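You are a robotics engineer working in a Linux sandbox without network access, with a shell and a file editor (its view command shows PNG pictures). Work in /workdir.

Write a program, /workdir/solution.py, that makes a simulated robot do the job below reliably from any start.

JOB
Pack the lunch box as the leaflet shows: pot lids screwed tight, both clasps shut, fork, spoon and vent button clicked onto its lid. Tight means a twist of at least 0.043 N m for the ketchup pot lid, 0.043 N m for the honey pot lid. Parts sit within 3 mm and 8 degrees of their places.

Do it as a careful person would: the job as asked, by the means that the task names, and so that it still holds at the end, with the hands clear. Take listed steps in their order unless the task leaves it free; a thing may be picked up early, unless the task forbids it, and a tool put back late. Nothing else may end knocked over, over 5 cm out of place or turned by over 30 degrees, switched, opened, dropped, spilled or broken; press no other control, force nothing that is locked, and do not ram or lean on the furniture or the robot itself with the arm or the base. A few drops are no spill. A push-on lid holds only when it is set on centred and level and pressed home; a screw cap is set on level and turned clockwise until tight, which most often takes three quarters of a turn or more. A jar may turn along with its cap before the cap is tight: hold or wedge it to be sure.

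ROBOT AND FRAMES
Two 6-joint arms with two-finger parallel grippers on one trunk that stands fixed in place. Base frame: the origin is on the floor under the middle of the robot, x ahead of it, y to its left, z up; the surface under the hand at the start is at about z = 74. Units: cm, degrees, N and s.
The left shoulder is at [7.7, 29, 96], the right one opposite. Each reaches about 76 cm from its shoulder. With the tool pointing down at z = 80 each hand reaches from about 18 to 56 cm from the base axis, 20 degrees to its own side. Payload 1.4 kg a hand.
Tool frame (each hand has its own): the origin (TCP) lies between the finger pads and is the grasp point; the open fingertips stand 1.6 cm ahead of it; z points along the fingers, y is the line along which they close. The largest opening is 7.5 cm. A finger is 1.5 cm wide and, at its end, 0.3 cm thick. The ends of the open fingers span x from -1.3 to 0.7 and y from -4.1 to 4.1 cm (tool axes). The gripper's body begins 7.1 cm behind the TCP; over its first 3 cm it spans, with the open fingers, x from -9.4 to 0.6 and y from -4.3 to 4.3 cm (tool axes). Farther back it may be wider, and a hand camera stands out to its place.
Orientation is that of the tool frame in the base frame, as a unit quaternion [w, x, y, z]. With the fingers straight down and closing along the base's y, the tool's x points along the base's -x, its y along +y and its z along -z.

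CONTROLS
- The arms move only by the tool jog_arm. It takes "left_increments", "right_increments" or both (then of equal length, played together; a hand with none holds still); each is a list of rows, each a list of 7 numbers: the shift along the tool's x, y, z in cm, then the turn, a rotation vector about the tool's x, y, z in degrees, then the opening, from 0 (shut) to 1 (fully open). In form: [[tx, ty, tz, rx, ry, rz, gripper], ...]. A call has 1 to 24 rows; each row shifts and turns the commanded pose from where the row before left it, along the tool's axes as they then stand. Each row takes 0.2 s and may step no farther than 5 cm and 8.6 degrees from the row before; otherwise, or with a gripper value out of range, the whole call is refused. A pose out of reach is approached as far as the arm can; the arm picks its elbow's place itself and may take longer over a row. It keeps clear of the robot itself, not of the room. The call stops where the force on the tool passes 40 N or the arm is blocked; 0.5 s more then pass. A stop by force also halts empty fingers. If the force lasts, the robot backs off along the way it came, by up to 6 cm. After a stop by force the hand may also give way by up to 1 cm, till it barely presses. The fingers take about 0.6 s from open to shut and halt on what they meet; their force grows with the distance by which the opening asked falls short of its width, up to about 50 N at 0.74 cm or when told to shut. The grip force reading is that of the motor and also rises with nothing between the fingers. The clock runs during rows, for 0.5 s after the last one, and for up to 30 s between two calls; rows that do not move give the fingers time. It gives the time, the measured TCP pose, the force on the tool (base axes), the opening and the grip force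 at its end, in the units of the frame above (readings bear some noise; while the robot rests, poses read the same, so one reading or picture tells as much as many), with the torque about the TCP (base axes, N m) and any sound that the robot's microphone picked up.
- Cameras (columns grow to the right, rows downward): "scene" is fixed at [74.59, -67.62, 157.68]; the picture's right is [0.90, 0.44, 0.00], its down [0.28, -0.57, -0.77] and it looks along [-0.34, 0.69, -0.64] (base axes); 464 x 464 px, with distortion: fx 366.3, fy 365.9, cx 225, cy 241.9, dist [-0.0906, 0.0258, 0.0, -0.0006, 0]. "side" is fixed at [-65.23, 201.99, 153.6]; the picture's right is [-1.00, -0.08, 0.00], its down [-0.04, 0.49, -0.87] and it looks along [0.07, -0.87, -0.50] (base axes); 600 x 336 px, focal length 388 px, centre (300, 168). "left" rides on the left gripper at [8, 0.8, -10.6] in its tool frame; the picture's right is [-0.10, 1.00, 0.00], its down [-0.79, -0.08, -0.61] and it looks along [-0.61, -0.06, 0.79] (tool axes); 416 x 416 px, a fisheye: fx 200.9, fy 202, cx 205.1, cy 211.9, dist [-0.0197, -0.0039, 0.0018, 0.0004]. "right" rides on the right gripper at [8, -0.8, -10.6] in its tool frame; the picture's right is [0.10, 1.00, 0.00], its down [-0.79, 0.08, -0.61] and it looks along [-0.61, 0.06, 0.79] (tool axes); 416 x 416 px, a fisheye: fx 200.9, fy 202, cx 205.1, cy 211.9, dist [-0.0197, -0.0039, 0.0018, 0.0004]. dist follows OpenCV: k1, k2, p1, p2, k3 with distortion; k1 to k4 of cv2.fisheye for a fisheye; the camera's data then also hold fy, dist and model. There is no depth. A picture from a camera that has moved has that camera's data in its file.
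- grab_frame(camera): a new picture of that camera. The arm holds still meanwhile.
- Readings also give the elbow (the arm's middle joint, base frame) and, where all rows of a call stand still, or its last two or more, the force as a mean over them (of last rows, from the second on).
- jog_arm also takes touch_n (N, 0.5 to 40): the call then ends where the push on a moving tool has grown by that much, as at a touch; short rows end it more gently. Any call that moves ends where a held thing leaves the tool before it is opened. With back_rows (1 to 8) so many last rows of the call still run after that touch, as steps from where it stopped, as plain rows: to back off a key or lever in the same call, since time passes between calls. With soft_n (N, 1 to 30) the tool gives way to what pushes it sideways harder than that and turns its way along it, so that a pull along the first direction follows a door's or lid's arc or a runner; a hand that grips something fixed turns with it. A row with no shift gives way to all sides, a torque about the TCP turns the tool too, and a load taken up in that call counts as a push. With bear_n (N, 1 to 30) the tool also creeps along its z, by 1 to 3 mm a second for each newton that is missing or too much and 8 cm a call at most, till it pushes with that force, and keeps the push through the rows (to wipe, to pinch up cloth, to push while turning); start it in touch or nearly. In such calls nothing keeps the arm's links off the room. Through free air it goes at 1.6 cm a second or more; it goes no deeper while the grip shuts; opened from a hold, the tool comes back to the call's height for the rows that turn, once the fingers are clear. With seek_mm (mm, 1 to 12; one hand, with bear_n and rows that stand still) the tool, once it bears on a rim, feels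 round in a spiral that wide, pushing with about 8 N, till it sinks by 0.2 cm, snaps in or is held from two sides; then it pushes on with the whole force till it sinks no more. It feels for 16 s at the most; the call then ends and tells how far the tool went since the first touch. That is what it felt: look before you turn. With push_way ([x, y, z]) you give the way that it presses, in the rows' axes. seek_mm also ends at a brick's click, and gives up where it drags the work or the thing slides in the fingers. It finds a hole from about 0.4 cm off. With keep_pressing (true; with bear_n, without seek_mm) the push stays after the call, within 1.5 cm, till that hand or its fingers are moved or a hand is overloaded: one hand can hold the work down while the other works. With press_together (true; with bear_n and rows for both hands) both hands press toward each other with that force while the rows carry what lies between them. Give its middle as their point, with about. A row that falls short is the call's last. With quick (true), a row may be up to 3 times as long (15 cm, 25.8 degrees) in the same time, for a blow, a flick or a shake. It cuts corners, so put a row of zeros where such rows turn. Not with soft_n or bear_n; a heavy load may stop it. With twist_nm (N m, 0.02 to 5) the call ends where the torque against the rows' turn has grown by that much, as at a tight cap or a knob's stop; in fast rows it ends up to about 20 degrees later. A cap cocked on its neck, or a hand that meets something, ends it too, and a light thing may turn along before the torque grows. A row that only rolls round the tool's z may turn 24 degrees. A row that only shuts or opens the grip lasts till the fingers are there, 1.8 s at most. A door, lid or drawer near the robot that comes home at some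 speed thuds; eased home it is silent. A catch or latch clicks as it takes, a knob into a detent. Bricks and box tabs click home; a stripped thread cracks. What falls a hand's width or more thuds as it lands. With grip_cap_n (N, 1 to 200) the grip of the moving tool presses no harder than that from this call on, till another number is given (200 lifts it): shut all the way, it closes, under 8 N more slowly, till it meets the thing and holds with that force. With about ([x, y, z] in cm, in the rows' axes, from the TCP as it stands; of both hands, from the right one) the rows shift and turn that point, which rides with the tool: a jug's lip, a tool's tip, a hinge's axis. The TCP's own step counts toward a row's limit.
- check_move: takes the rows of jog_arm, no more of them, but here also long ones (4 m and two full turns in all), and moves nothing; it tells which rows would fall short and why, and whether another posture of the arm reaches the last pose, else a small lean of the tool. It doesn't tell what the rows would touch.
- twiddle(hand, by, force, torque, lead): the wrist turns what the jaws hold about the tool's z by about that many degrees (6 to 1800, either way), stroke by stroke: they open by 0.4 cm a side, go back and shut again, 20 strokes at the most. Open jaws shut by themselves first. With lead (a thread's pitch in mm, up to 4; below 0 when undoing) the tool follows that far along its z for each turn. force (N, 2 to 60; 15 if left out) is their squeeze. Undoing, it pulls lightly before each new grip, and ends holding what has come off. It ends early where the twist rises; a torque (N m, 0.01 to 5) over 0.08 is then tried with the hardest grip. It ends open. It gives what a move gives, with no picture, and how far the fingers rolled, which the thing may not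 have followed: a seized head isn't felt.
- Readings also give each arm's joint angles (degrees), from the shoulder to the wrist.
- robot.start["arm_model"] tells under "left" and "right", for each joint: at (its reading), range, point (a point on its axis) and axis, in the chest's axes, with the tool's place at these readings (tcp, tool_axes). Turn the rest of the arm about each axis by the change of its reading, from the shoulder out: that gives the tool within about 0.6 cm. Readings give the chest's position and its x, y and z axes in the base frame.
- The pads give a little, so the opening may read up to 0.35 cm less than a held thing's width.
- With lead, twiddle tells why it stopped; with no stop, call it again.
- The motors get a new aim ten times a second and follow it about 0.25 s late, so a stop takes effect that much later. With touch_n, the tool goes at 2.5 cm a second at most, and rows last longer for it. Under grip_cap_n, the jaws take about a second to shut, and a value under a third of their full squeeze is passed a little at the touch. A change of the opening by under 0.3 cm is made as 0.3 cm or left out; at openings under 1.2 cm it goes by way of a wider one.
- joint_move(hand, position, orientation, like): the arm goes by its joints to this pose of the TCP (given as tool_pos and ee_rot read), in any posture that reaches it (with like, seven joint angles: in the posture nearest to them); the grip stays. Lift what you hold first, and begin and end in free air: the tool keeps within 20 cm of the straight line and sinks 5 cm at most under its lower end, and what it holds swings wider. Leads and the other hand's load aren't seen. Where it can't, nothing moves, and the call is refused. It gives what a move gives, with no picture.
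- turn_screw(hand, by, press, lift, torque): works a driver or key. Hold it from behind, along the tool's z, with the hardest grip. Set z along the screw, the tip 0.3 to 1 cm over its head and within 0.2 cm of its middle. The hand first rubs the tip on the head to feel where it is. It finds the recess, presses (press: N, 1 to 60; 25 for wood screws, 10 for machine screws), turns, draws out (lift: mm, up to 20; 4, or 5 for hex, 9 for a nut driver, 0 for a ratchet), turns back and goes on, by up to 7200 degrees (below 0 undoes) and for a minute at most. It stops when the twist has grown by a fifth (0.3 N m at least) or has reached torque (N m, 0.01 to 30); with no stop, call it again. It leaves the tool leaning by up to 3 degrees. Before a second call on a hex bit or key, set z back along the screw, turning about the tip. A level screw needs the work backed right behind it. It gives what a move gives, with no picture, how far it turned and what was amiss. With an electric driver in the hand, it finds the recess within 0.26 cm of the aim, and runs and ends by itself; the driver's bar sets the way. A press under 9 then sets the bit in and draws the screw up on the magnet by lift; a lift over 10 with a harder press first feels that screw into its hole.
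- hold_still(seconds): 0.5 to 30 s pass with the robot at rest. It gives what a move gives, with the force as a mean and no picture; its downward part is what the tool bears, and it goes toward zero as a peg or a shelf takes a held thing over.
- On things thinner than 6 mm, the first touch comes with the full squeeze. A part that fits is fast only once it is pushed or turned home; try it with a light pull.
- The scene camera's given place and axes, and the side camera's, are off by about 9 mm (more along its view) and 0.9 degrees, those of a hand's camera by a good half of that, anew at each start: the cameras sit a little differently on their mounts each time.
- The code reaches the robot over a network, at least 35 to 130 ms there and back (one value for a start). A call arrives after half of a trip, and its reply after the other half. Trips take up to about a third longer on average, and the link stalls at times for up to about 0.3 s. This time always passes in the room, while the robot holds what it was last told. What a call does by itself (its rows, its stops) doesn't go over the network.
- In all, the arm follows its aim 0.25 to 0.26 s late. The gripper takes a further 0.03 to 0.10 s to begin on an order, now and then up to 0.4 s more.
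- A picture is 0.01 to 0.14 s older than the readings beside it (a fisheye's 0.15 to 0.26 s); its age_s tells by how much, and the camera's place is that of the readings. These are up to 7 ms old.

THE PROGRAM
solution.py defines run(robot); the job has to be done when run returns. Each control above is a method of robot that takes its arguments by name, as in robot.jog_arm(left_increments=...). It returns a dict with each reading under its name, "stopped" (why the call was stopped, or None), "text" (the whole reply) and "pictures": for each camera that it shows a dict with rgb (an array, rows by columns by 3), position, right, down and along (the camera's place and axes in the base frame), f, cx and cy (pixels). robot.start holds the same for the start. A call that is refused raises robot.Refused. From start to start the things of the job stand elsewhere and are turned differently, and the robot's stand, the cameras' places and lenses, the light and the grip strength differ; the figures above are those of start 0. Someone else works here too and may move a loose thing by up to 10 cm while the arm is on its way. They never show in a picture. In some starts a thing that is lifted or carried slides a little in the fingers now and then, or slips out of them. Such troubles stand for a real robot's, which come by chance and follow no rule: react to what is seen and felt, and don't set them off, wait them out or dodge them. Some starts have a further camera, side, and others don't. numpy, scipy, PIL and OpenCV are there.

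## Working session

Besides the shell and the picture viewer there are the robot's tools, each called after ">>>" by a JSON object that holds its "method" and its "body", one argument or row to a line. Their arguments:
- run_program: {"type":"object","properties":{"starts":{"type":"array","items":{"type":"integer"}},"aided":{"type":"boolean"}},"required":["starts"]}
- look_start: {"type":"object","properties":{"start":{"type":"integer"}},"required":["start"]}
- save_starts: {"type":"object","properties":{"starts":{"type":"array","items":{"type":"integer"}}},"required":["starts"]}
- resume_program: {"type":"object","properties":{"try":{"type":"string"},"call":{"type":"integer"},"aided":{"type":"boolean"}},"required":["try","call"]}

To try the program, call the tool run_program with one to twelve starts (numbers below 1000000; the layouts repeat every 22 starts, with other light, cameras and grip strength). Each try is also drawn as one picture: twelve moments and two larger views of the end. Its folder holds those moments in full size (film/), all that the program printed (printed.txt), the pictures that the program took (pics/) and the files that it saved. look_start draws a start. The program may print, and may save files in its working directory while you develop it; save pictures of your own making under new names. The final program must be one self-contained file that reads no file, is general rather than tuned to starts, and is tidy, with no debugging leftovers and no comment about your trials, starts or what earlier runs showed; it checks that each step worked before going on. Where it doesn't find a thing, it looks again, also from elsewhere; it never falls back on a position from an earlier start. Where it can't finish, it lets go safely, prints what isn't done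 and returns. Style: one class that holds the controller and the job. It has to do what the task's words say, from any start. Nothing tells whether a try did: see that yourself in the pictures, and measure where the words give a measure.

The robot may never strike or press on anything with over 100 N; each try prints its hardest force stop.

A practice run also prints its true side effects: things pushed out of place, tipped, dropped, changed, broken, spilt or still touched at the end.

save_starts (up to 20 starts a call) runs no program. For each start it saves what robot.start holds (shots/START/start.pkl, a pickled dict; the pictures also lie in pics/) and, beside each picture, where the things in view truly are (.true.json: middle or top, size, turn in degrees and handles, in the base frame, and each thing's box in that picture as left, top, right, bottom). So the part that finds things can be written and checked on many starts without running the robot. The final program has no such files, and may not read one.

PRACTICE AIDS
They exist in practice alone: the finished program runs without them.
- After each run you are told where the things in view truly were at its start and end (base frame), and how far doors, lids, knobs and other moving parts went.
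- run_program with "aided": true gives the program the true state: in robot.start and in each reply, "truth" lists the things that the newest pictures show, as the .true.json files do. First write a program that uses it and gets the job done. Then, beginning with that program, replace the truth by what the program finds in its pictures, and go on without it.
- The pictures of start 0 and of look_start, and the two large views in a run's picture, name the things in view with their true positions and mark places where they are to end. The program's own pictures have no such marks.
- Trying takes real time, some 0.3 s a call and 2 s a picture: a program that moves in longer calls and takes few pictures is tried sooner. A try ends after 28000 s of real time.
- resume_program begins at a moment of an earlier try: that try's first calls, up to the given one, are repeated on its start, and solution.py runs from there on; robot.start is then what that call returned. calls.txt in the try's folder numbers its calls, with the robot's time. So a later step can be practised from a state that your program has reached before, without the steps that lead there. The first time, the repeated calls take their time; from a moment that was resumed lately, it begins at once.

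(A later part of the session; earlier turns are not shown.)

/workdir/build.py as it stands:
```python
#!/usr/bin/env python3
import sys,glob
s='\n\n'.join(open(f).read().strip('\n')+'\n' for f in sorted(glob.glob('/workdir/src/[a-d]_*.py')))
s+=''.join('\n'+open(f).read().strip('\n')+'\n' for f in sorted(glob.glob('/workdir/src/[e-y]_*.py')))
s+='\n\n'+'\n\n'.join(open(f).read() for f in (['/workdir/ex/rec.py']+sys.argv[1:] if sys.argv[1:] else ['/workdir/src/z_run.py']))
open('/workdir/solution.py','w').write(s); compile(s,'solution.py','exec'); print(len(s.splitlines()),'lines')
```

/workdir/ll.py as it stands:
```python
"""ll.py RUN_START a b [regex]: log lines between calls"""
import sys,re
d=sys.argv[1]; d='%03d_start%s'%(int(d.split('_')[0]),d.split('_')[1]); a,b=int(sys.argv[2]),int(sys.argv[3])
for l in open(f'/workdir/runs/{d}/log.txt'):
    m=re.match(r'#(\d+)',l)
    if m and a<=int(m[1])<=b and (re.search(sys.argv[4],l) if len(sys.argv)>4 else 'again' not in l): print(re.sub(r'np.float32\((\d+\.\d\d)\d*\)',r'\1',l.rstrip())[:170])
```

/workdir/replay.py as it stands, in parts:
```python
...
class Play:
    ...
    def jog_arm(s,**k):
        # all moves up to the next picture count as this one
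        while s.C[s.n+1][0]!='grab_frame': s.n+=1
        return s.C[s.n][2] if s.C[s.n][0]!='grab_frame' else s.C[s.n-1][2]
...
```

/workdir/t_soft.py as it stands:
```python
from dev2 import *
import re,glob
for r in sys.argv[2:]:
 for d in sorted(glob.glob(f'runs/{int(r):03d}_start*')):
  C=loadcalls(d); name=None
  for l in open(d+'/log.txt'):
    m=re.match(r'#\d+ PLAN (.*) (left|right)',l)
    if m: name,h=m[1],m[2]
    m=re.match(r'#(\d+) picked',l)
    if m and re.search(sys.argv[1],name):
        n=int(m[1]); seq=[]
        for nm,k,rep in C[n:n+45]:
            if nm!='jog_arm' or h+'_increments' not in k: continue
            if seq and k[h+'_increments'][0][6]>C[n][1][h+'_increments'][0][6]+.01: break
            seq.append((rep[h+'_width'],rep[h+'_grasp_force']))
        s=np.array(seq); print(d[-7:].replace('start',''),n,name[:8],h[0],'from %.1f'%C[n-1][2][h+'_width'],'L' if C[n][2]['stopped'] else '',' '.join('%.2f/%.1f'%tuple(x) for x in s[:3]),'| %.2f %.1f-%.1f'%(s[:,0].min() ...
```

```bash
cd /workdir && python t_soft.py 'bread|tomato|cheese' 38 37| sort -k3,3 -s | cut -c1-100; python t_soft.py 'cup' 40 | cut -c1-100;  python t_soft.py 'cup' 38 | cut -c1-100
```

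```text
_1 268 bread r from 5.4  3.25/2.9 2.66/6.1 2.66/6.5 | 1.99 2.9-17.5
_1 293 bread l from 4.3  2.43/1.7 | 2.43 1.7-1.7
_1 349 bread l from 4.3  2.43/1.1 | 2.43 1.1-1.1
_1 405 bread l from 4.6  2.49/4.4 | 2.49 4.4-4.4
_1 461 bread l from 4.5  2.43/2.5 | 2.43 2.5-2.5
_1 515 bread l from 4.5  2.45/2.8 | 2.45 2.8-2.8
_4 286 bread r from 5.4  3.32/2.6 2.98/5.1 2.98/5.2 | 2.98 2.6-5.6
_4 359 bread r from 5.4  3.32/2.0 2.98/4.8 2.98/4.6 | 2.98 2.0-5.1
_4 376 bread r from 5.4  3.44/11.3 2.94/5.4 2.94/5.9 | 2.94 5.4-11.3
_5 227 bread r from 5.4  3.26/3.3 3.26/2.3 3.26/3.6 | 2.77 2.3-6.3
_5 252 bread r from 5.4  3.40/4.0 3.00/3.6 3.00/3.9 | 3.00 3.1-4.0
_6 279 bread r from 5.4  3.48/0.5 2.92/6.3 2.92/5.5 | 2.92 0.5-6.4
_6 301 bread r from 5.3  3.44/0.9 3.18/2.4 3.18/2.1 | 3.18 0.9-3.0
_6 323 bread l from 5.0  3.26/1.7 2.92/5.5 2.92/5.1 | 2.92 1.7-5.9
_0 384 bread r from 5.3  3.46/1.0 2.90/5.9 2.90/5.8 | 2.90 1.0-6.3
_0 409 bread r from 5.3  3.25/4.5 3.18/2.2 3.18/2.6 | 3.18 1.7-4.5
_1 130 cheese r from 5.2  3.15/3.1 3.15/3.3 3.15/3.0 | 3.15 2.7-3.3
_4 125 cheese r from 5.3  3.22/0.7 3.13/6.9 3.13/6.7 | 3.13 0.7-6.9
_4 549 cheese r from 5.2  3.16/3.9 3.16/4.1 3.16/3.4 | 3.16 2.9-4.2
_5 111 cheese l from 5.2  3.11/6.1 3.11/5.9 3.11/5.7 | 3.11 4.7-6.1
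_5 320 cheese r from 5.2  3.15/1.1 3.07/6.3 3.07/6.2 | 3.07 1.1-6.7
_6 479 cheese r from 5.1  3.15/9.1 3.11/5.9 3.11/6.0 | 3.11 5.8-9.1
_7 130 cheese r from 5.2  3.12/7.0 3.12/6.0 3.12/6.4 | 3.12 5.6-7.0
_0 534 cheese l from 5.2  3.15/6.4 3.11/6.7 3.11/6.1 | 3.11 5.7-6.7
_1 132 cheese r from 5.2  3.14/6.5 3.12/5.6 3.12/6.0 | 3.12 5.6-6.8
_4 124 cheese r from 5.2  3.16/8.0 3.13/7.8 3.13/7.5 | 3.13 7.0-8.0
_5 109 cheese l from 5.2  3.15/2.6 3.15/2.5 3.15/2.1 | 3.15 1.9-2.9
_4 142 tomato r from 4.6  2.85/6.3 2.67/6.6 2.67/6.4 | 2.67 6.3-6.7
_4 570 tomato r from 4.8  2.91/2.6 2.70/5.7 2.70/5.9 | 2.70 2.6-6.0
_5 340 tomato r from 4.8  2.89/1.6 2.37/5.4 2.37/5.4 | 2.37 1.6-5.6
_6 506 tomato r from 4.8  2.89/14.0 2.70/5.8 2.70/5.8 | 2.70 5.5-14.0
_0 125 tomato r from 4.7  2.83/2.8 2.80/2.8 2.80/3.3 | 2.80 2.8-3.5
_0 556 tomato l from 4.7  2.80/7.1 2.73/4.7 2.73/4.9 | 2.73 4.1-7.1
_4 141 tomato r from 4.7  2.79/3.2 2.79/2.8 2.79/2.7 | 2.79 2.2-3.2
_0 109 pink cup r from 2.4  0.45/10.5 0.42/9.7 0.42/9.3 | 0.42 8.9-10.5
11 92 pink cup r from 2.4 L 0.28/56.8 0.28/57.0 0.28/57.1 | 0.28 56.4-57.1
11 410 purple c r from 2.4  0.40/8.3 0.40/8.7 0.40/8.3 | 0.36 8.1-14.7
11 450 pink cup r from 2.5  0.36/10.9 0.36/10.6 0.36/11.1 | 0.36 10.6-11.4
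12 497 purple c r from 2.4  0.39/9.3 0.39/8.7 0.39/8.9 | 0.39 8.5-9.3
12 519 purple c l from 2.1 L 0.23/45.7 0.23/45.8 0.23/45.7 | 0.23 45.3-46.5
12 543 purple c l from 2.2  0.39/8.1 0.39/8.6 0.39/8.4 | 0.39 8.1-8.8
12 575 pink cup l from 2.5  0.39/10.8 0.39/10.2 0.39/9.6 | 0.39 9.5-10.8
_2 111 pink cup r from 2.4 L 0.46/12.6 0.32/57.0 0.32/56.9 | 0.32 12.6-57.3
_2 292 purple c r from 2.4 L 0.25/50.6 0.25/50.8 0.25/50.9 | 0.25 50.3-51.2
_2 316 purple c r from 2.4 L 0.23/45.9 0.23/46.0 0.23/45.7 | 0.23 45.2-46.3
_2 342 purple c r from 1.8 L 0.30/52.2 0.21/57.3 0.21/56.7 | 0.18 52.2-57.3
_2 368 pink cup r from 2.5 L 0.28/56.9 0.30/57.0 0.25/56.6 | 0.25 56.3-57.7
_2 411 pink cup r from 2.4 L 0.21/49.0 0.23/50.3 0.23/49.7 | 0.21 5.9-55.1
_2 486 pink cup r from 2.1  0.39/7.9 0.39/7.8 0.39/8.5 | 0.39 7.4-8.5
_2 509 pink cup r from 2.0  0.39/10.7 0.39/10.6 0.39/11.0 | 0.39 10.6-11.5
_2 535 pink cup r from 2.4 L 0.30/5.6 0.32/7.2 0.35/7.3 | 0.30 5.6-8.1
_3 380 purple c r from 2.5 L 0.46/9.8 0.46/10.3 0.46/9.8 | 0.46 9.5-10.4
_3 405 pink cup r from 2.5  0.44/11.3 0.42/10.5 0.42/10.3 | 0.42 9.9-11.3
_9 421 purple c r from 2.4  0.46/12.2 0.43/11.4 0.43/10.1 | 0.43 9.9-12.2
_9 444 pink cup r from 2.4  0.43/8.5 0.43/8.6 0.43/9.0 | 0.43 7.8-9.4
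_4 400 purple c r from 2.5  0.50/13.8 0.40/6.5 0.43/7.5 | 0.40 6.5-13.8
_4 424 pink cup r from 2.4  0.50/15.9 0.40/6.3 0.40/6.8 | 0.40 6.3-15.9
_4 448 pink cup l from 2.3  0.47/2.6 0.22/46.8 | 0.22 2.6-46.8
_4 505 pink cup l from 2.1  0.31/28.9 0.40/6.6 0.40/6.6 | 0.31 6.4-28.9
_4 528 pink cup l from 1.8  0.40/7.8 0.40/7.4 0.40/7.4 | 0.40 6.4-7.8
_5 273 purple c r from 2.5  0.55/11.5 0.48/7.1 0.48/7.7 | 0.48 7.1-11.5
_5 299 pink cup r from 2.5  0.55/11.9 0.41/6.1 0.44/6.7 | 0.41 6.1-11.9
_6 348 purple c r from 2.5  0.48/10.4 0.22/57.0 | 0.22 10.4-57.0
_6 405 purple c r from 2.5  0.48/4.5 0.48/3.0 0.44/2.2 | 0.44 2.0-4.5
_6 430 pink cup l from 2.4  0.37/35.3 0.41/6.4 0.41/6.0 | 0.37 6.0-35.3
_6 452 pink cup l from 2.0  0.41/5.8 0.41/6.3 0.41/7.0 | 0.41 5.8-7.1
```

```bash
cd /workdir && cat > ex/g1.py <<'E'
def run(robot):
    h='right'; w0=robot.start[h+'_width']
    def g(o,rows=3,cap=None):
        k={} if cap is None else dict(grip_cap_n=cap)
        r=robot.jog_arm(**{h+'_increments':[[0,0,0,0,0,0,o/7.5]]*rows},**k)
        t=r['clock']-g.t; g.t=r['clock']
        return '%.2f>%.2f/%.1f%s(%.1f)'%(o,r[h+'_width'],r[h+'_grasp_force'],'L' if r['stopped'] else '',t)
    g.t=robot.start['clock']; g(w0,1,200)
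    if w0>5: pre,shut,wide=3.6,3.12,4.6
    elif w0>4: pre,shut,wide=3.15,2.76,4.0
    else: pre=None
    if pre:
        for k in range(10):
            print(g(pre,2) if k<6 else '',g(shut,1),g(shut,1),g(shut,5),g(wide,2))
    else:
        for shut in (.3,.34,.38,.42):
          for k in range(4):
            print(g(.9,2) if k<2 else '',g(shut,1),g(shut,1),g(shut,1),g(shut,5),g(1.8,2))
E
./build.py ex/g1.py
```

```text
2212 lines
```

>>> {"method": "resume_program", "body": {
  "try": "040_start0",
  "call": 125
}}

```text
start 0: the program ran to its end; ended at 283 s after 47 calls; force stops 0; side effects: lunch tomato broken; picture: runs/041_start0/film.png
truly, at the start (base frame, cm): lunch box middle [50.6, 1.6, 77.6], turned -96.0 degrees; divider middle [51.0, -15.3, 77.5], turned -88.0 degrees; divider middle [51.2, -19.7, 77.5], turned -88.0 degrees; ice pack middle [48.3, -29.3, 75.5], turned -177.0 degrees; egg bread finger middle [58.5, -28.2, 75.6], turned -102.0 degrees; egg bread finger middle [41.5, -28.1, 75.6], turned 163.0 degrees; pink snack cup middle [30.5, 4.2, 76.1], turned -113.0 degrees; purple snack cup middle [28.2, -10.7, 76.1], turned 140.0 degrees; cherry tomato middle [38.7, -13.9, 76.2], turned -88.0 degrees; round cheese middle [53.8, 19.1, 75.8], turned -90.0 degrees; ketchup pot middle [38.5, 21.8, 76.5], turned 92.0 degrees; honey pot middle [25.4, 36.5, 76.5], turned 170.0 degrees; lunch box lid middle [45.6, 33.3, 76.2], turned 2.0 degrees; ketchup pot lid middle [23.6, 29.4, 75.2], turned -61.0 degrees; honey pot lid middle [26.3, 45.4, 74.6], turned 23.0 degrees; lunch fork middle [37.5, 12.6, 75.3], turned -88.0 degrees
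truly, at the end (base frame, cm): lunch box middle [50.6, 1.6, 77.6], turned -96.0 degrees; divider middle [51.0, -15.3, 77.5], turned -88.0 degrees; divider middle [51.2, -19.7, 77.5], turned -88.0 degrees; ice pack middle [48.3, -29.3, 75.5], turned -177.0 degrees; egg bread finger middle [58.5, -28.2, 75.6], turned -102.0 degrees; egg bread finger middle [41.5, -28.1, 75.6], turned 163.0 degrees; pink snack cup middle [32.8, -29.5, 76.1], turned -161.0 degrees; purple snack cup middle [28.2, -10.7, 76.1], turned 140.0 degrees; cherry tomato middle [38.7, -13.9, 76.2], turned -88.0 degrees; round cheese middle [53.8, 19.1, 75.8], turned -90.0 degrees; ketchup pot middle [38.5, 21.8, 76.5], turned 92.0 degrees; honey pot middle [25.4, 36.5, 76.5], turned 170.0 degrees; lunch box lid middle [45.6, 33.3, 76.2], turned 2.0 degrees; ketchup pot lid middle [23.6, 29.4, 75.2], turned -61.0 degrees; honey pot lid middle [26.3, 45.4, 74.6], turned 23.0 degrees; lunch fork middle [29.2, 21.5, 75.3], turned -28.0 degrees
3.15>3.11/0.0(1.2) 2.76>2.80/3.6(0.8) 2.76>2.80/3.4(0.8) 2.76>2.80/3.5(1.6) 4.00>3.99/0.1(1.1)
3.15>3.18/0.0(1.2) 2.76>2.80/0.1L(1.0) 2.76>2.80/0.0(0.8) 2.76>2.80/0.0(1.5) 4.00>3.99/0.1(1.2)
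3.15>3.18/0.2(1.2) 2.76>2.80/0.0(0.8) 2.76>2.80/0.0(0.8) 2.76>2.80/0.1(1.5) 4.00>3.99/0.1(1.2)
3.15>3.18/0.1(1.0) 2.76>2.80/0.1(0.8) 2.76>2.80/0.1(0.8) 2.76>2.80/0.1(1.5) 4.00>3.99/0.0(1.2)
3.15>3.18/0.0(1.2) 2.76>2.80/0.0(1.0) 2.76>2.80/0.0(0.7) 2.76>2.80/0.0(1.6) 4.00>3.99/0.0(1.2)
3.15>3.18/0.1(1.2) 2.76>2.80/0.0(0.9) 2.76>2.80/0.1(0.8) 2.76>2.80/0.0(1.6) 4.00>3.99/0.0(1.2)
 2.76>2.80/0.1(1.0) 2.76>2.80/0.0(0.8) 2.76>2.80/0.0(1.5) 4.00>3.99/0.1(1.2)
 2.76>2.80/0.0(0.8) 2.76>2.80/0.1(0.8) 2.76>2.80/0.1(1.6) 4.00>3.99/0.0(1.1)
 2.76>2.80/0.0(0.8) 2.76>2.80/0.0(0.8) 2.76>2.80/0.1(1.6) 4.00>3.99/0.1(1.2)
 2.76>2.80/0.0(1.0) 2.76>2.80/0.1(0.7) 2.76>2.80/0.2(1.6) 4.00>3.99/0.0(1.2)
```

>>> {"method": "resume_program", "body": {
  "try": "040_start2",
  "call": 110
}}

```text
start 2: the program ran to its end; ended at 319 s after 89 calls; force stops 0; side effects: none; picture: runs/042_start2/film.png
truly, at the start (base frame, cm): lunch box middle [59.4, -14.5, 77.6], turned -90.0 degrees; divider middle [59.7, -34.8, 77.5], turned -90.0 degrees; divider middle [59.7, -39.2, 77.5], turned -90.0 degrees; ice pack middle [67.8, -45.4, 75.5], turned 77.0 degrees; egg bread finger middle [42.7, -39.8, 75.6], turned -87.0 degrees; egg bread finger middle [38.1, -49.5, 75.6], turned -82.0 degrees; pink snack cup middle [38.4, -23.5, 76.1], turned 117.0 degrees; purple snack cup middle [33.4, -31.4, 75.9], turned -177.0 degrees; cherry tomato middle [47.4, -32.9, 76.2], turned -90.0 degrees; round cheese middle [52.7, -29.6, 75.8], turned -98.0 degrees; ketchup pot middle [37.6, 15.7, 76.5], turned 65.0 degrees; honey pot middle [34.7, 0.1, 76.5], turned -83.0 degrees; lunch box lid middle [56.6, 16.8, 76.2], turned 83.0 degrees; ketchup pot lid middle [41.7, 7.4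, 75.4], turned 59.0 degrees; honey pot lid middle [36.0, 23.8, 75.0], turned -149.0 degrees; lunch fork middle [47.2, -6.4, 75.3], turned -90.0 degrees
truly, at the end (base frame, cm): lunch box middle [59.4, -14.4, 77.6], turned -90.0 degrees; divider middle [59.7, -34.7, 77.5], turned -90.0 degrees; divider middle [59.7, -39.1, 77.5], turned -90.0 degrees; ice pack middle [67.8, -45.4, 75.5], turned 77.0 degrees; egg bread finger middle [42.7, -39.8, 75.6], turned -87.0 degrees; egg bread finger middle [38.1, -49.5, 75.6], turned -82.0 degrees; pink snack cup middle [38.7, -24.5, 76.1], turned 142.0 degrees; purple snack cup middle [33.3, -31.4, 75.9], turned -177.0 degrees; cherry tomato middle [47.4, -32.8, 76.2], turned -90.0 degrees; round cheese middle [52.7, -29.6, 75.8], turned -98.0 degrees; ketchup pot middle [37.6, 15.7, 76.5], turned 65.0 degrees; honey pot middle [34.7, 0.2, 76.5], turned -83.0 degrees; lunch box lid middle [56.6, 16.8, 76.2], turned 83.0 degrees; ketchup pot lid middle [41.7, 7.4, 75.4], turned 59.0 degrees; honey pot lid middle [36.0, 23.8, 75.0], turned -148.0 degrees; lunch fork middle [41.2, -44.1, 75.3], turned 179.0 degrees
0.90>0.83/0.5(1.2) 0.30>0.44/12.1(1.7) 0.30>0.44/12.2(0.8) 0.30>0.44/12.0(0.8) 0.30>0.44/19.9(1.8) 1.80>1.84/0.1(1.2)
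0.90>0.85/0.1(1.0) 0.30>0.35/9.7(1.7) 0.30>0.39/9.4(1.3) 0.30>0.41/10.4(0.8) 0.30>0.41/10.7(1.6) 1.80>1.82/0.0(1.6)
 0.30>0.41/3.5L(2.3) 0.30>0.25/56.8L(0.9) 0.30>0.25/56.8(0.8) 0.30>0.25/56.9(1.6) 1.80>1.77/0.2(1.2)
 0.30>0.35/7.7L(1.1) 0.30>0.37/7.6(0.8) 0.30>0.37/7.9(0.8) 0.30>0.37/8.2(1.6) 1.80>1.77/0.1(1.2)
0.90>0.92/0.0(1.0) 0.34>0.37/5.7(0.8) 0.34>0.37/4.8(0.8) 0.34>0.37/5.0(0.8) 0.34>0.39/6.6(1.6) 1.80>1.77/0.0(1.2)
0.90>0.94/0.1(1.2) 0.34>0.39/5.7(0.8) 0.34>0.37/4.5(0.8) 0.34>0.37/4.6(0.8) 0.34>0.37/4.2(1.6) 1.80>1.77/0.0(1.0)
 0.34>0.44/0.2L(1.0) 0.34>0.23/56.6(1.3) 0.34>0.21/57.0(0.8) 0.34>0.16/56.9(1.6) 1.80>1.84/0.1(2.4)
 0.34>0.32/4.2(1.0) 0.34>0.30/4.4(0.8) 0.34>0.30/3.2(0.8) 0.34>0.30/3.8(1.6) 1.80>1.82/0.1(1.2)
0.90>0.83/0.1(1.0) 0.38>0.35/3.6(1.0) 0.38>0.35/2.9(0.8) 0.38>0.35/2.6(0.8) 0.38>0.32/2.6(1.6) 1.80>1.84/0.0(1.2)
0.90>0.87/0.0(1.2) 0.38>0.37/2.3(1.2) 0.38>0.37/2.6(0.8) 0.38>0.35/1.9(0.8) 0.38>0.35/2.0(1.6) 1.80>1.75/0.1(1.1)
 0.38>0.37/3.3(1.0) 0.38>0.35/2.0(0.8) 0.38>0.35/2.3(0.8) 0.38>0.35/2.2(1.6) 1.80>1.84/0.0(1.2)
 0.38>0.35/3.0(1.0) 0.38>0.35/2.7(0.8) 0.38>0.35/3.0(0.8) 0.38>0.35/3.2(1.6) 1.80>1.84/0.1(1.2)
0.90>0.87/0.0(1.2) 0.42>0.51/0.1(1.2) 0.42>0.51/0.0(0.8) 0.42>0.51/0.0(0.8) 0.42>0.51/0.0(1.6) 1.80>1.82/0.1(1.2)
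0.90>0.83/0.0(1.0) 0.42>0.44/0.4(1.0) 0.42>0.44/0.3(0.8) 0.42>0.44/0.1(0.8) 0.42>0.44/0.1(1.6) 1.80>1.84/0.1(1.2)
 0.42>0.48/0.1(1.4) 0.42>0.48/0.0(0.8) 0.42>0.48/0.1(0.8) 0.42>0.48/0.1(1.6) 1.80>1.77/0.1(1.2)
 0.42>0.39/0.6(1.0) 0.42>0.39/0.9(0.8) 0.42>0.39/1.0(0.8) 0.42>0.39/1.2(1.6) 1.80>1.77/0.0(1.2)
```

```bash
cd /workdir && cat > ex/g2.py <<'E'
def run(robot):
    h='right'; w0=robot.start[h+'_width']
    def g(o,rows=3,cap=None):
        k={} if cap is None else dict(grip_cap_n=cap)
        r=robot.jog_arm(**{h+'_increments':[[0,0,0,0,0,0,o/7.5]]*rows},**k)
        t=r['clock']-g.t; g.t=r['clock']; g.w=r[h+'_width']
        return '%.2f/%.1f%s(%.1f)'%(g.w,r[h+'_grasp_force'],'L' if r['stopped'] else '',t)
    g.t=robot.start['clock']
    wide,low=(4.6,2.6) if w0>5 else (4.0,2.5)
    for cap in (1,2,3):
        o=[]
        for k in range(12):
            a=g(0,1,cap); b=g(0,5); w=g.w; g(wide+.037*k,1); o.append(a+'>'+b[:-5])
            if w<low: break
        print('cap',cap,' '.join(o))
        if w<low: break
E
./build.py ex/g2.py
```

```text
2210 lines
```

>>> {"method": "resume_program", "body": {
  "try": "040_start0",
  "call": 125
}}

```text
start 0: the program ran to its end; ended at 357 s after 87 calls; force stops 0; side effects: lunch tomato broken; picture: runs/043_start0/film.png
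truly, at the start (base frame, cm): lunch box middle [50.6, 1.6, 77.6], turned -96.0 degrees; divider middle [51.0, -15.3, 77.5], turned -88.0 degrees; divider middle [51.2, -19.7, 77.5], turned -88.0 degrees; ice pack middle [48.3, -29.3, 75.5], turned -177.0 degrees; egg bread finger middle [58.5, -28.2, 75.6], turned -102.0 degrees; egg bread finger middle [41.5, -28.1, 75.6], turned 163.0 degrees; pink snack cup middle [30.5, 4.2, 76.1], turned -113.0 degrees; purple snack cup middle [28.2, -10.7, 76.1], turned 140.0 degrees; cherry tomato middle [38.7, -13.9, 76.2], turned -88.0 degrees; round cheese middle [53.8, 19.1, 75.8], turned -90.0 degrees; ketchup pot middle [38.5, 21.8, 76.5], turned 92.0 degrees; honey pot middle [25.4, 36.5, 76.5], turned 170.0 degrees; lunch box lid middle [45.6, 33.3, 76.2], turned 2.0 degrees; ketchup pot lid middle [23.6, 29.4, 75.2], turned -61.0 degrees; honey pot lid middle [26.3, 45.4, 74.6], turned 23.0 degrees; lunch fork middle [37.5, 12.6, 75.3], turned -88.0 degrees
truly, at the end (base frame, cm): lunch box middle [50.6, 1.6, 77.6], turned -96.0 degrees; divider middle [51.0, -15.3, 77.5], turned -88.0 degrees; divider middle [51.2, -19.7, 77.5], turned -88.0 degrees; ice pack middle [48.3, -29.3, 75.5], turned -177.0 degrees; egg bread finger middle [58.5, -28.2, 75.6], turned -102.0 degrees; egg bread finger middle [41.5, -28.1, 75.6], turned 163.0 degrees; pink snack cup middle [32.8, -29.5, 76.1], turned -161.0 degrees; purple snack cup middle [28.2, -10.7, 76.1], turned 140.0 degrees; cherry tomato middle [38.7, -14.0, 76.2], turned -87.0 degrees; round cheese middle [53.8, 19.1, 75.8], turned -90.0 degrees; ketchup pot middle [38.5, 21.8, 76.5], turned 92.0 degrees; honey pot middle [25.4, 36.5, 76.5], turned 170.0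 degrees; lunch box lid middle [45.6, 33.3, 76.2], turned 2.0 degrees; ketchup pot lid middle [23.6, 29.4, 75.2], turned -61.0 degrees; honey pot lid middle [26.3, 45.4, 74.6], turned 23.0 degrees; lunch fork middle [29.2, 21.5, 75.3], turned -28.0 degrees
cap 1 2.83/1.9(1.9)>2.83/2.1 2.76/4.9(1.6)>2.76/4.8 2.87/1.9(1.6)>2.87/1.1 2.83/2.8(1.6)>2.83/2.8 2.87/2.0(1.6)>2.87/1.8 2.90/1.2(1.5)>2.90/1.0 2.90/1.6(1.6)>2.90/1.3 2.90/1.1(1.8)>2.69/5.5 2.76/2.8(1.8)>2.76/3.2 2.80/2.1(1.8)>2.80/2.2 2.76/3.3(1.8)>2.76/3.4 2.80/1.7(1.8)>2.80/2.4
cap 2 2.83/1.1(1.8)>2.83/1.5 2.76/2.7(1.6)>2.76/2.6 2.83/2.0(1.5)>2.83/2.0 2.83/1.3(1.6)>2.83/1.1 2.73/3.7(1.6)>2.73/3.8 2.83/1.0(1.5)>2.59/4.8 2.69/3.4(1.8)>2.69/2.7 2.66/4.0(1.8)>2.66/3.5 2.69/1.6(1.8)>2.69/2.4 2.73/1.5(1.8)>2.73/1.7 2.76/1.0(1.7)>2.52/5.4 2.55/5.1(2.0)>2.55/4.3
cap 3 2.59/2.6(1.9)>2.59/2.5 2.52/5.4(1.8)>2.52/5.6 2.55/4.8(1.8)>2.55/5.1 2.62/2.0(1.8)>2.62/2.7 2.48/10.6(1.6)>2.48/6.6
```

>>> {"method": "resume_program", "body": {
  "try": "040_start3",
  "call": 253
}}

```text
start 3: the program ran to its end; ended at 554 s after 108 calls; force stops 0; side effects: none; picture: runs/044_start3/film.png
truly, at the start (base frame, cm): lunch box middle [48.5, -9.0, 77.6], turned -90.0 degrees; divider middle [49.0, -29.3, 77.5], turned -90.0 degrees; divider middle [49.0, -33.7, 77.5], turned -90.0 degrees; ice pack middle [55.9, -47.4, 75.2], turned 128.0 degrees; egg bread finger middle [35.4, -47.2, 75.3], turned -95.0 degrees; egg bread finger middle [34.4, -40.9, 75.6], turned -95.0 degrees; pink snack cup middle [24.9, -16.5, 76.1], turned -144.0 degrees; purple snack cup middle [29.3, -31.8, 76.1], turned -139.0 degrees; cherry tomato middle [36.7, -27.5, 76.2], turned -90.0 degrees; round cheese middle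 [22.5, -2.5, 75.5], turned -86.0 degrees; ketchup pot middle [26.6, -24.2, 76.5], turned 91.0 degrees; honey pot middle [25.7, 8.2, 76.5], turned 161.0 degrees; lunch box lid middle [45.6, 29.4, 76.1], turned -76.0 degrees; ketchup pot lid middle [54.2, 11.2, 75.4], turned -70.0 degrees; honey pot lid middle [24.4, 19.1, 75.4], turned -51.0 degrees; lunch fork middle [36.3, -1.0, 75.3], turned -90.0 degrees
truly, at the end (base frame, cm): lunch box middle [40.4, -5.0, 77.6], turned -81.0 degrees; divider middle [39.9, -1.1, 77.4], turned -81.0 degrees; divider middle [41.0, -8.8, 77.4], turned -80.0 degrees; ice pack middle [39.1, 2.5, 75.9], turned 99.0 degrees; egg bread finger middle [35.4, -47.3, 75.2], turned -94.0 degrees; egg bread finger middle [34.4, -41.1, 75.6], turned -95.0 degrees; pink snack cup middle [24.9, -16.5, 76.1], turned -144.0 degrees; purple snack cup middle [29.3, -31.8, 76.1], turned -139.0 degrees; cherry tomato middle [36.7, -27.5, 76.2], turned -90.0 degrees; round cheese middle [22.4, -2.5, 75.4], turned -86.0 degrees; ketchup pot middle [26.6, -24.2, 76.5], turned 91.0 degrees; honey pot middle [25.7, 8.2, 76.5], turned 161.0 degrees; lunch box lid middle [45.6, 29.4, 76.1], turned -76.0 degrees; ketchup pot lid middle [54.2, 11.2, 75.4], turned -70.0 degrees; honey pot lid middle [24.4, 19.1, 75.4], turned -51.0 degrees; lunch fork middle [30.7, 21.7, 75.3], turned -60.0 degrees
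cap 1 3.48/1.7(1.9)>3.50/1.6 3.34/2.5(1.5)>3.33/2.2 3.38/2.1(1.6)>3.38/2.8 3.51/1.4(1.6)>3.53/2.2 3.48/1.9(1.6)>3.48/2.0 3.33/2.3(1.6)>3.33/2.3 3.36/2.9(1.8)>3.36/2.1 3.31/2.1(1.8)>3.31/2.0 3.44/2.7(1.8)>3.44/1.9 3.38/2.0(1.7)>3.40/3.3 3.46/2.1(1.7)>3.44/2.3 3.42/3.3(1.8)>3.42/3.6
cap 2 3.17/1.8(1.8)>3.19/3.1 3.46/3.2(1.5)>3.44/2.3 3.38/3.3(1.7)>3.38/2.9 3.44/2.9(1.6)>3.44/2.9 3.48/2.8(1.6)>3.48/1.2 3.51/2.1(1.6)>3.51/2.1 3.53/1.7(1.5)>3.53/1.5 3.31/2.8(1.7)>3.29/2.6 3.34/2.7(1.8)>3.34/2.6 3.31/2.5(1.8)>3.31/2.9 3.34/2.1(1.7)>3.34/3.2 3.40/2.7(1.7)>3.40/2.8
cap 3 3.29/2.7(1.8)>3.29/2.0 3.34/2.0(1.6)>3.36/2.9 3.42/3.0(1.5)>3.42/2.3 2.94/4.5(1.8)>2.94/4.2 3.08/7.5(1.8)>2.89/5.4 2.94/5.0(1.8)>2.93/4.0 3.10/2.5(1.9)>3.10/2.0 2.96/5.7(1.7)>2.93/4.0 2.96/5.5(1.9)>2.94/4.1 3.06/7.8(2.0)>2.89/4.7 3.15/2.4(1.8)>2.72/5.8 2.83/5.1(1.9)>2.81/4.0
```

```bash
cd /workdir && cat > ex/g1.py <<'E'
def run(robot):
    h='right'; w0=robot.start[h+'_width']
    def g(o,rows=3,cap=None):
        k={} if cap is None else dict(grip_cap_n=cap)
        r=robot.jog_arm(**{h+'_increments':[[0,0,0,0,0,0,o/7.5]]*rows},**k)
        t=r['clock']-g.t; g.t=r['clock']
        return '%.2f/%.1f%s(%.1f)'%(r[h+'_width'],r[h+'_grasp_force'],'L' if r['stopped'] else '',t)
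    g.t=robot.start['clock']; g(w0,1,200)
    for pre,shut in ((.8,.34),(.7,.33)):
        o=[]
        for k in range(18):
            g(pre,1); o.append(g(shut,2)); g(1.4+.03*k,1)
        print(pre,shut,' '.join(o))
E
./build.py ex/g1.py; python ll.py 40_2 286 362 | cut -c1-150
```

```text
2207 lines
#287 locate purple cup [-.07 -.18 .11 -3.89 .45 2.69] 16.56 0.85 0.26
#291 down [-.03 .09 .07 .34 .28 .33]
#292 !! [] stopped in row 5 (right hand): the held thing left the tool; the commanded pose is now the measured one
#292 picked [0.02 .08 .28 .21 .16 .20] 0.25 50.60
#296 slid? [-.02 -.11 .16 -4.35 -.69 -.17] 0.62 0.43
#296 measure purple cup [-.02 -.11 .16 -4.35 -.69 -.17] 0.62 0.32
#304 put [0.01 .03 .21 -.31 -.56 -.02] 71.91 1.21
#309 inspect purple cup [-.34 -.69 .06 .91 .06 -.94] 0.93 0.36 (0.96, 265.45)
#309 inspect purple cup [-.34 -.69 .06 .91 .06 -.94] 0.93 0.36 (0.87, 236.18)
#309 END purple cup 3.74 [-.34 -.71 .06 .91 .06 -.94] [-.32 -4.31 .40 -18.0 .00]
#309 PLAN purple cup right 0.30 15.18 1.40
#311 inspect purple cup [0.01 -.01 .00 -.11 -.04 1.54] 0.85 0.37 (0.93, 252.59)
#315 down [-.15 .05 -.02 -.15 .50 -.15]
#316 !! [] stopped in row 5 (right hand): the held thing left the tool; the commanded pose is now the measured one
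#316 picked [-.07 .06 .11 -.18 .39 -.14] 0.23 45.90
#319 slid? [0.09 -.07 .33 -3.99 -.01 .19] 0.60 0.45
#319 measure purple cup [0.09 -.07 .33 -3.99 -.01 .19] 0.62 0.37
#331 put [0.02 .04 .25 -.54 .92 -.17] 72.19 1.21
#336 inspect purple cup [0.02 -.45 .07 .78 .10 -1.26] 0.95 0.30 (0.94, 277.44)
#336 inspect purple cup [0.02 -.45 .07 .78 .10 -1.26] 0.95 0.30 (0.90, 237.63)
#336 END purple cup 2.22 [0.02 -.47 .07 .78 .10 -1.26] [-.03 -4.10 .40 -17.0 .00]
#336 PLAN purple cup right 0.35 15.18 1.10
#338 inspect purple cup [-.01 .00 -.00 -.12 -.05 1.30] 0.95 0.31 (0.96, 260.10)
#341 down [0.02 -.11 .09 .28 .07 .10]
#342 !! [] stopped in row 4 (right hand): the held thing left the tool; the commanded pose is now the measured one
#342 picked [0.26 -.03 .31 .39 -.43 .13] 0.30 52.20
#345 slid? [0.11 -.08 .36 -4.95 .70 .88] 0.59 0.42
#345 measure purple cup [0.11 -.08 .36 -4.95 .70 .88] 0.62 0.42
#355 put [0.06 -.07 .08 -.70 -.55 -.08] 73.70 1.21
#360 inspect purple cup [0.08 -.75 .06 .60 .55 -1.47] 0.93 0.25 (0.97, 266.24)
#360 inspect purple cup [0.08 -.75 .06 .60 .55 -1.47] 0.93 0.25 (0.93, 250.23)
#360 END purple cup 3.66 [0.09 -.76 .06 .60 .55 -1.47] [0.08 -4.40 .40 10.0 .00]
#360 SAVED pink cup
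#360 PLAN pink cup right 0.52 13.50 1.50
#362 locate pink cup [-.11 -.03 -.03 -.02 -.11 -3.78] 0.12 0.90 0.33
```

>>> {"method": "resume_program", "body": {
  "try": "040_start2",
  "call": 110
}}

```text
start 2: the program ran to its end; ended at 344 s after 109 calls; force stops 0; side effects: none; picture: runs/045_start2/film.png
truly, at the start (base frame, cm): lunch box middle [59.4, -14.5, 77.6], turned -90.0 degrees; divider middle [59.7, -34.8, 77.5], turned -90.0 degrees; divider middle [59.7, -39.2, 77.5], turned -90.0 degrees; ice pack middle [67.8, -45.4, 75.5], turned 77.0 degrees; egg bread finger middle [42.7, -39.8, 75.6], turned -87.0 degrees; egg bread finger middle [38.1, -49.5, 75.6], turned -82.0 degrees; pink snack cup middle [38.4, -23.5, 76.1], turned 117.0 degrees; purple snack cup middle [33.4, -31.4, 75.9], turned -177.0 degrees; cherry tomato middle [47.4, -32.9, 76.2], turned -90.0 degrees; round cheese middle [52.7, -29.6, 75.8], turned -98.0 degrees; ketchup pot middle [37.6, 15.7, 76.5], turned 65.0 degrees; honey pot middle [34.7, 0.1, 76.5], turned -83.0 degrees; lunch box lid middle [56.6, 16.8, 76.2], turned 83.0 degrees; ketchup pot lid middle [41.7, 7.4, 75.4], turned 59.0 degrees; honey pot lid middle [36.0, 23.8, 75.0], turned -149.0 degrees; lunch fork middle [47.2, -6.4, 75.3], turned -90.0 degrees
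truly, at the end (base frame, cm): lunch box middle [59.4, -14.4, 77.6], turned -90.0 degrees; divider middle [59.7, -34.8, 77.5], turned -90.0 degrees; divider middle [59.7, -39.2, 77.5], turned -90.0 degrees; ice pack middle [67.8, -45.4, 75.5], turned 77.0 degrees; egg bread finger middle [42.7, -39.8, 75.6], turned -87.0 degrees; egg bread finger middle [38.1, -49.5, 75.6], turned -82.0 degrees; pink snack cup middle [38.3, -23.0, 76.1], turned 139.0 degrees; purple snack cup middle [33.3, -31.4, 75.9], turned -177.0 degrees; cherry tomato middle [47.4, -32.9, 76.2], turned -90.0 degrees; round cheese middle [52.7, -29.6, 75.8], turned -98.0 degrees; ketchup pot middle [37.6, 15.7, 76.5], turned 65.0 degrees; honey pot middle [34.7, 0.2, 76.5], turned -83.0 degrees; lunch box lid middle [56.6, 16.8, 76.2], turned 83.0 degrees; ketchup pot lid middle [41.7, 7.4, 75.4], turned 59.0 degrees; honey pot lid middle [36.0, 23.8, 75.1], turned -148.0 degrees; lunch fork middle [41.2, -44.1, 75.3], turned 179.0 degrees
0.8 0.34 0.46/15.7(1.9) 0.46/15.7(1.9) 0.32/56.3L(2.3) 0.32/1.9L(1.7) 0.37/2.7(1.3) 0.44/0.0(1.6) 0.37/3.9(1.5) 0.35/1.0(1.5) 0.35/1.3(1.8) 0.41/0.0(1.4) 0.41/0.0(1.6) 0.32/1.6(1.4) 0.35/2.7L(1.4) 0.37/1.1(1.2) 0.35/4.8(1.2) 0.35/2.4(1.4) 0.35/4.1L(1.2) 0.32/0.8(2.1)
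0.7 0.33 0.32/4.9(1.8) 0.39/0.3(2.0) 0.32/1.2(1.4) 0.35/5.4(1.5) 0.35/3.9L(1.4) 0.32/4.3L(1.6) 0.32/4.4L(1.5) 0.32/4.3L(1.4) 0.32/4.9L(1.3) 0.41/0.1(1.5) 0.37/1.9(1.5) 0.35/3.9L(1.7) 0.35/2.9(1.2) 0.32/1.6(1.6) 0.35/3.9(1.0) 0.32/1.3(1.5) 0.35/3.8L(2.0) 0.35/3.1L(1.9)
```

```bash
cd /workdir && python t_soft.py 'divider' 40 | cut -c1-90 | head -6; cat vv.py | head -30; python vv.py 040_start2 296 319 490 513 z12; grep -E "^#(490|513|48[6-9]|49[0-9]|51[0-9]) " runs/040_start2/log.txt | cut -c1-140
```

```text
_0 330 divider r from 2.3  0.35/29.9 0.35/30.2 0.35/30.8 | 0.35 29.7-30.8
_0 379 divider r from 2.2  0.32/31.2 0.32/31.1 0.32/30.7 | 0.32 30.2-31.5
10 208 divider r from 2.3  0.33/30.4 0.33/30.6 0.33/30.6 | 0.33 29.8-31.0
10 243 divider r from 2.2  0.33/31.1 0.33/29.8 0.33/30.6 | 0.33 29.6-31.1
11 174 divider r from 2.3  0.32/56.8 0.32/29.8 0.32/29.7 | 0.32 29.6-56.8
11 207 divider r from 2.2  0.32/29.1 0.32/29.4 0.32/29.2 | 0.32 29.1-29.9
"""vv.py RUN n.. : views noted at these call numbers, with the models drawn"""
from dev2 import *
run=sys.argv[1]; want=[int(a) for a in sys.argv[2:] if a.isdigit()]; Z_=[float(a[1:]) for a in sys.argv[2:] if a[0]=='z']; f=open(f'runs/{run}/views.pkl','rb'); ims=[]
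while True:
    try: d=pickle.load(f)
    except EOFError: break
    if d['n'] not in want: continue
    d['pic']['rgb']=cv2.imdecode(d['pic']['rgb'],1); v=make_view(d['pic'],d['T'],d['gains']); v.blockers=[(b,d['tool']) for b in gripper(round(d['width'],1))]
    it=[(KINDS[d['part'][0]].bodies,d['part'][1])] if d['part'] else []
    if Z_: im=zoom(v,carry(d['part'][1],.5*Z),Z_[0],items=it if 'raw' not in sys.argv else [],n=400)
    else: im=cv2.resize(draw(v,it+[([BOX_SHELL],d['things'][0][1])],2),(500,500),interpolation=cv2.INTER_AREA)
    ims.append(label(im,d['line'][:28]))
sheet(ims,min(len(ims),4 if Z_ else 3))
#486 picked [-.16 .07 .19 -.11 .32 .39] 0.39 7.90
#489 measure pink cup [-.08 -.09 -.15 .31 .48 -.43] 0.94 0.48
#497 put [-.00 .02 .27 -.42 .09 -.10] 99.48 0.69
#512 measure pink cup [-.08 .02 .09 .65 -.13 -1.59] 0.98 0.39
```

View /workdir/v/a.png

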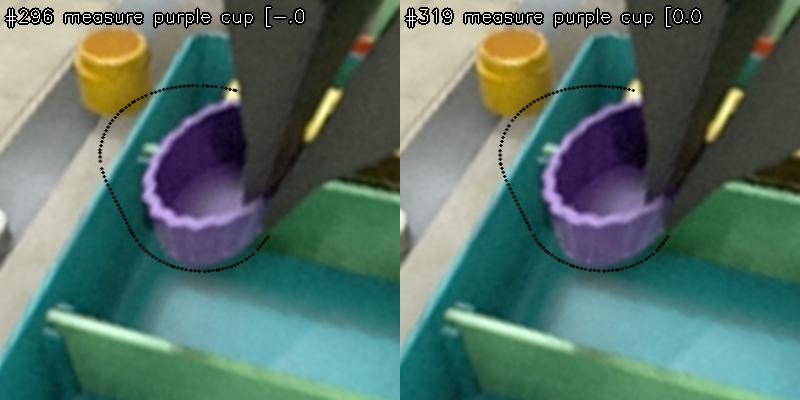

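```bash
cd /workdir && cat t_ih.py; python t_ih.py cup 40 | cut -c1-170; grep -h -E "END p.* cup|put " runs/040_start{3,9,11,12}/log.txt | grep -B1 cup | grep -v '^--' | cut -c1-130
```

```text
"""t_ih.py RUNNOS name: in-hand middle by the truth, before and after measuring (tool axes)"""
from t_d1 import *
import re
for r in sys.argv[2:]:
  for run in sorted(glob.glob(f'runs/{int(r):03d}_start*')):
    C=loadcalls(run)
    for d in noted(run):
        if not d['part'] or not re.search(sys.argv[1],d['part'][0]) or 'measure' not in d['line']: continue
        name=d['part'][0]; v=mk(d); B=fit([(v,[BOX_SHELL]+BOX_LUGS+clasp(1,-6.)+clasp(-1,-6.))],d['things'][0][1],(.2,.2,.1,.2,.2,.5),(5,3,2,2)).T
        mid=KINDS[name].size[2]/2*Z; tl=tlocal(C[d['n']][2].get('truth',[]),name)
        if not tl: continue
        I=inv(d['tool']); est=carry(I@d['part'][1],mid); nom=carry(d['held'][1],mid); t=min(tl,key=lambda t:norm(carry(I@B,t[:3])-est)); tr=carry(I@B,t[:3]); s=np.sign(nom[1]) if 'cup' in name else 1
        print(run[5:8],run[-1],d['n'],name[:6],'true',tr*(1,s,1),'nom-true',(nom-tr)*(1,s,1),'est-true',(est-tr)*(1,s,1),'tilt %d/%.0f'%(t[4],lean(d['part'][1])),'w',d['width'],d['line'].split()[-2])
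040 0 112 pink c true [-0.18  2.06  1.64] nom-true [-0.25  0.12  0.66] est-true [-0.23  0.22  0.64] tilt 5/2 w 0.42 0.92
040 1 95 pink c true [-0.22  2.01  2.03] nom-true [0.2  0.17 0.1 ] est-true [ 0.09 -0.01  0.15] tilt 3/2 w 0.28 0.69
040 1 413 purple true [-0.33  2.1   2.01] nom-true [0.74 0.08 0.28] est-true [ 0.24  0.1  -0.14] tilt 3/4 w 0.4 0.96
040 1 454 pink c true [-0.3   2.25  1.95] nom-true [ 0.23 -0.07  0.23] est-true [-0.   -0.    0.17] tilt 2/1 w 0.36 0.91
040 2 501 purple true [-0.21  2.15  1.95] nom-true [0.16 0.03 0.06] est-true [0.06 0.1  0.04] tilt 1/1 w 0.39 1.00
040 2 522 purple true [-0.06  2.16  2.36] nom-true [0.11 0.02 0.11] est-true [ 0.14 -0.08  0.16] tilt 3/2 w 0.23 0.51
040 2 546 purple true [-0.15  2.13  2.09] nom-true [ 0.17  0.05 -0.01] est-true [ 0.11  0.12 -0.05] tilt 1/2 w 0.39 0.90
040 2 578 pink c true [-0.13  2.14  2.  ] nom-true [-0.01  0.04  0.2 ] est-true [-0.07 -0.    0.29] tilt 1/1 w 0.39 0.87
040 2 114 pink c true [-0.3   2.18  1.7 ] nom-true [0.28 0.   0.75] est-true [-0.23 -0.21  0.72] tilt 2/5 w 0.32 0.61
040 2 296 purple true [-0.2   2.19  2.12] nom-true [ 0.14 -0.01  0.11] est-true [ 0.14 -0.22  0.24] tilt 1/5 w 0.25 0.62
040 2 319 purple true [-0.13  2.18  2.08] nom-true [-0.01  0.    0.01] est-true [ 0.09 -0.15  0.32] tilt 1/4 w 0.23 0.62
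040 2 345 purple true [-0.12  2.17  2.45] nom-true [ 0.02  0.01 -0.11] est-true [ 0.11 -0.19  0.23] tilt 2/6 w 0.21 0.62
040 2 371 pink c true [-0.33  2.12  2.01] nom-true [0.03 0.06 0.19] est-true [ 0.02 -0.15  0.43] tilt 4/4 w 0.25 0.70
040 2 414 pink c true [-0.19  2.2   2.37] nom-true [ 0.04 -0.02  0.1 ] est-true [ 0.01 -0.    0.2 ] tilt 1/2 w 0.23 0.63
040 2 489 pink c true [-0.16  2.28  1.99] nom-true [ 0.12 -0.1   0.19] est-true [ 0.02 -0.02  0.05] tilt 2/1 w 0.39 0.94
040 2 512 pink c true [-0.41  2.11  2.17] nom-true [ 0.18  0.07 -0.01] est-true [0.1  0.04 0.08] tilt 1/0 w 0.39 0.98
040 2 538 pink c true [-0.15  2.15  2.42] nom-true [-0.12  0.03 -0.06] est-true [0.09 0.13 0.11] tilt 2/2 w 0.35 0.95
040 3 384 purple true [-0.45  2.08  1.93] nom-true [0.13 0.1  0.23] est-true [-0.04  0.15  0.2 ] tilt 2/1 w 0.46 0.91
040 3 408 pink c true [-0.39  2.1   1.87] nom-true [0.39 0.08 0.27] est-true [0.15 0.17 0.1 ] tilt 5/5 w 0.42 0.95
040 9 425 purple true [-0.34  2.13  1.84] nom-true [0.19 0.05 0.14] est-true [0.09 0.14 0.16] tilt 3/2 w 0.43 0.94
040 9 447 pink c true [-0.21  2.13  1.84] nom-true [0.3  0.05 0.36] est-true [ 0.07  0.12 -0.05] tilt 6/7 w 0.43 1.00
#392 put [0.05 -.02 .08 -.82 .39 .10] 64.87 0.92
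#397 END purple cup 0.66 [0.05 .13 .04 .52 .10 1.29] [0.06 -3.45 .40 37.0 .00]
#415 put [0.01 .08 .23 .23 -.32 -.26] 100.12 0.56
#420 END pink cup 0.97 [0.18 -.09 .19 .70 -1.11 -.66] [0.05 3.54 .40 11.0 .00]
#431 put [-.02 -.06 .19 -.24 -.23 -.16] 104.71 0.92
#436 END purple cup 0.28 [-.01 .05 .09 -.46 1.15 -1.12] [0.04 -3.49 .40 93.0 .00]
#468 put [0.03 -.08 .19 -.13 .42 .11] 70.09 0.56
#473 END pink cup 0.99 [-.04 -.20 .08 -.84 .69 -.81] [-.08 3.40 .40 108.0 .00]
#438 put [-.07 .09 .34 -.12 1.33 .22] 75.41 0.92
#443 END purple cup 0.87 [-.15 .10 .12 .54 -.34 2.45] [-.20 -3.50 .40 59.0 .00]
#464 put [-.03 .06 .23 .33 .27 -.07] 99.23 0.56
#469 END pink cup 0.91 [0.18 .05 .20 .74 -1.27 .60] [0.10 3.60 .40 75.0 .00]
#506 put [0.07 -.05 .05 -.80 -.15 .03] 62.30 1.21
#511 END purple cup 1.13 [0.03 .24 .03 .69 -.87 -.02] [0.08 -3.40 .40 61.0 .00]
#531 put [-.01 .04 .25 .46 .41 -.18] 61.72 1.21
#536 END purple cup 1.73 [0.08 -.35 .11 .41 .30 -.49] [0.03 -4.03 .40 54.0 .00]
#561 put [0.00 .07 .28 .68 .62 -.20] 62.57 1.21
#566 END purple cup 1.91 [0.06 .40 .10 .05 .15 -.24] [0.02 -3.27 .40 54.0 .00]
#592 put [0.07 .05 .25 .91 .24 .31] 78.17 0.69
#597 END pink cup 0.90 [-.11 .15 .03 .26 .46 .02] [-.18 3.66 .40 -25.0 .00]
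```

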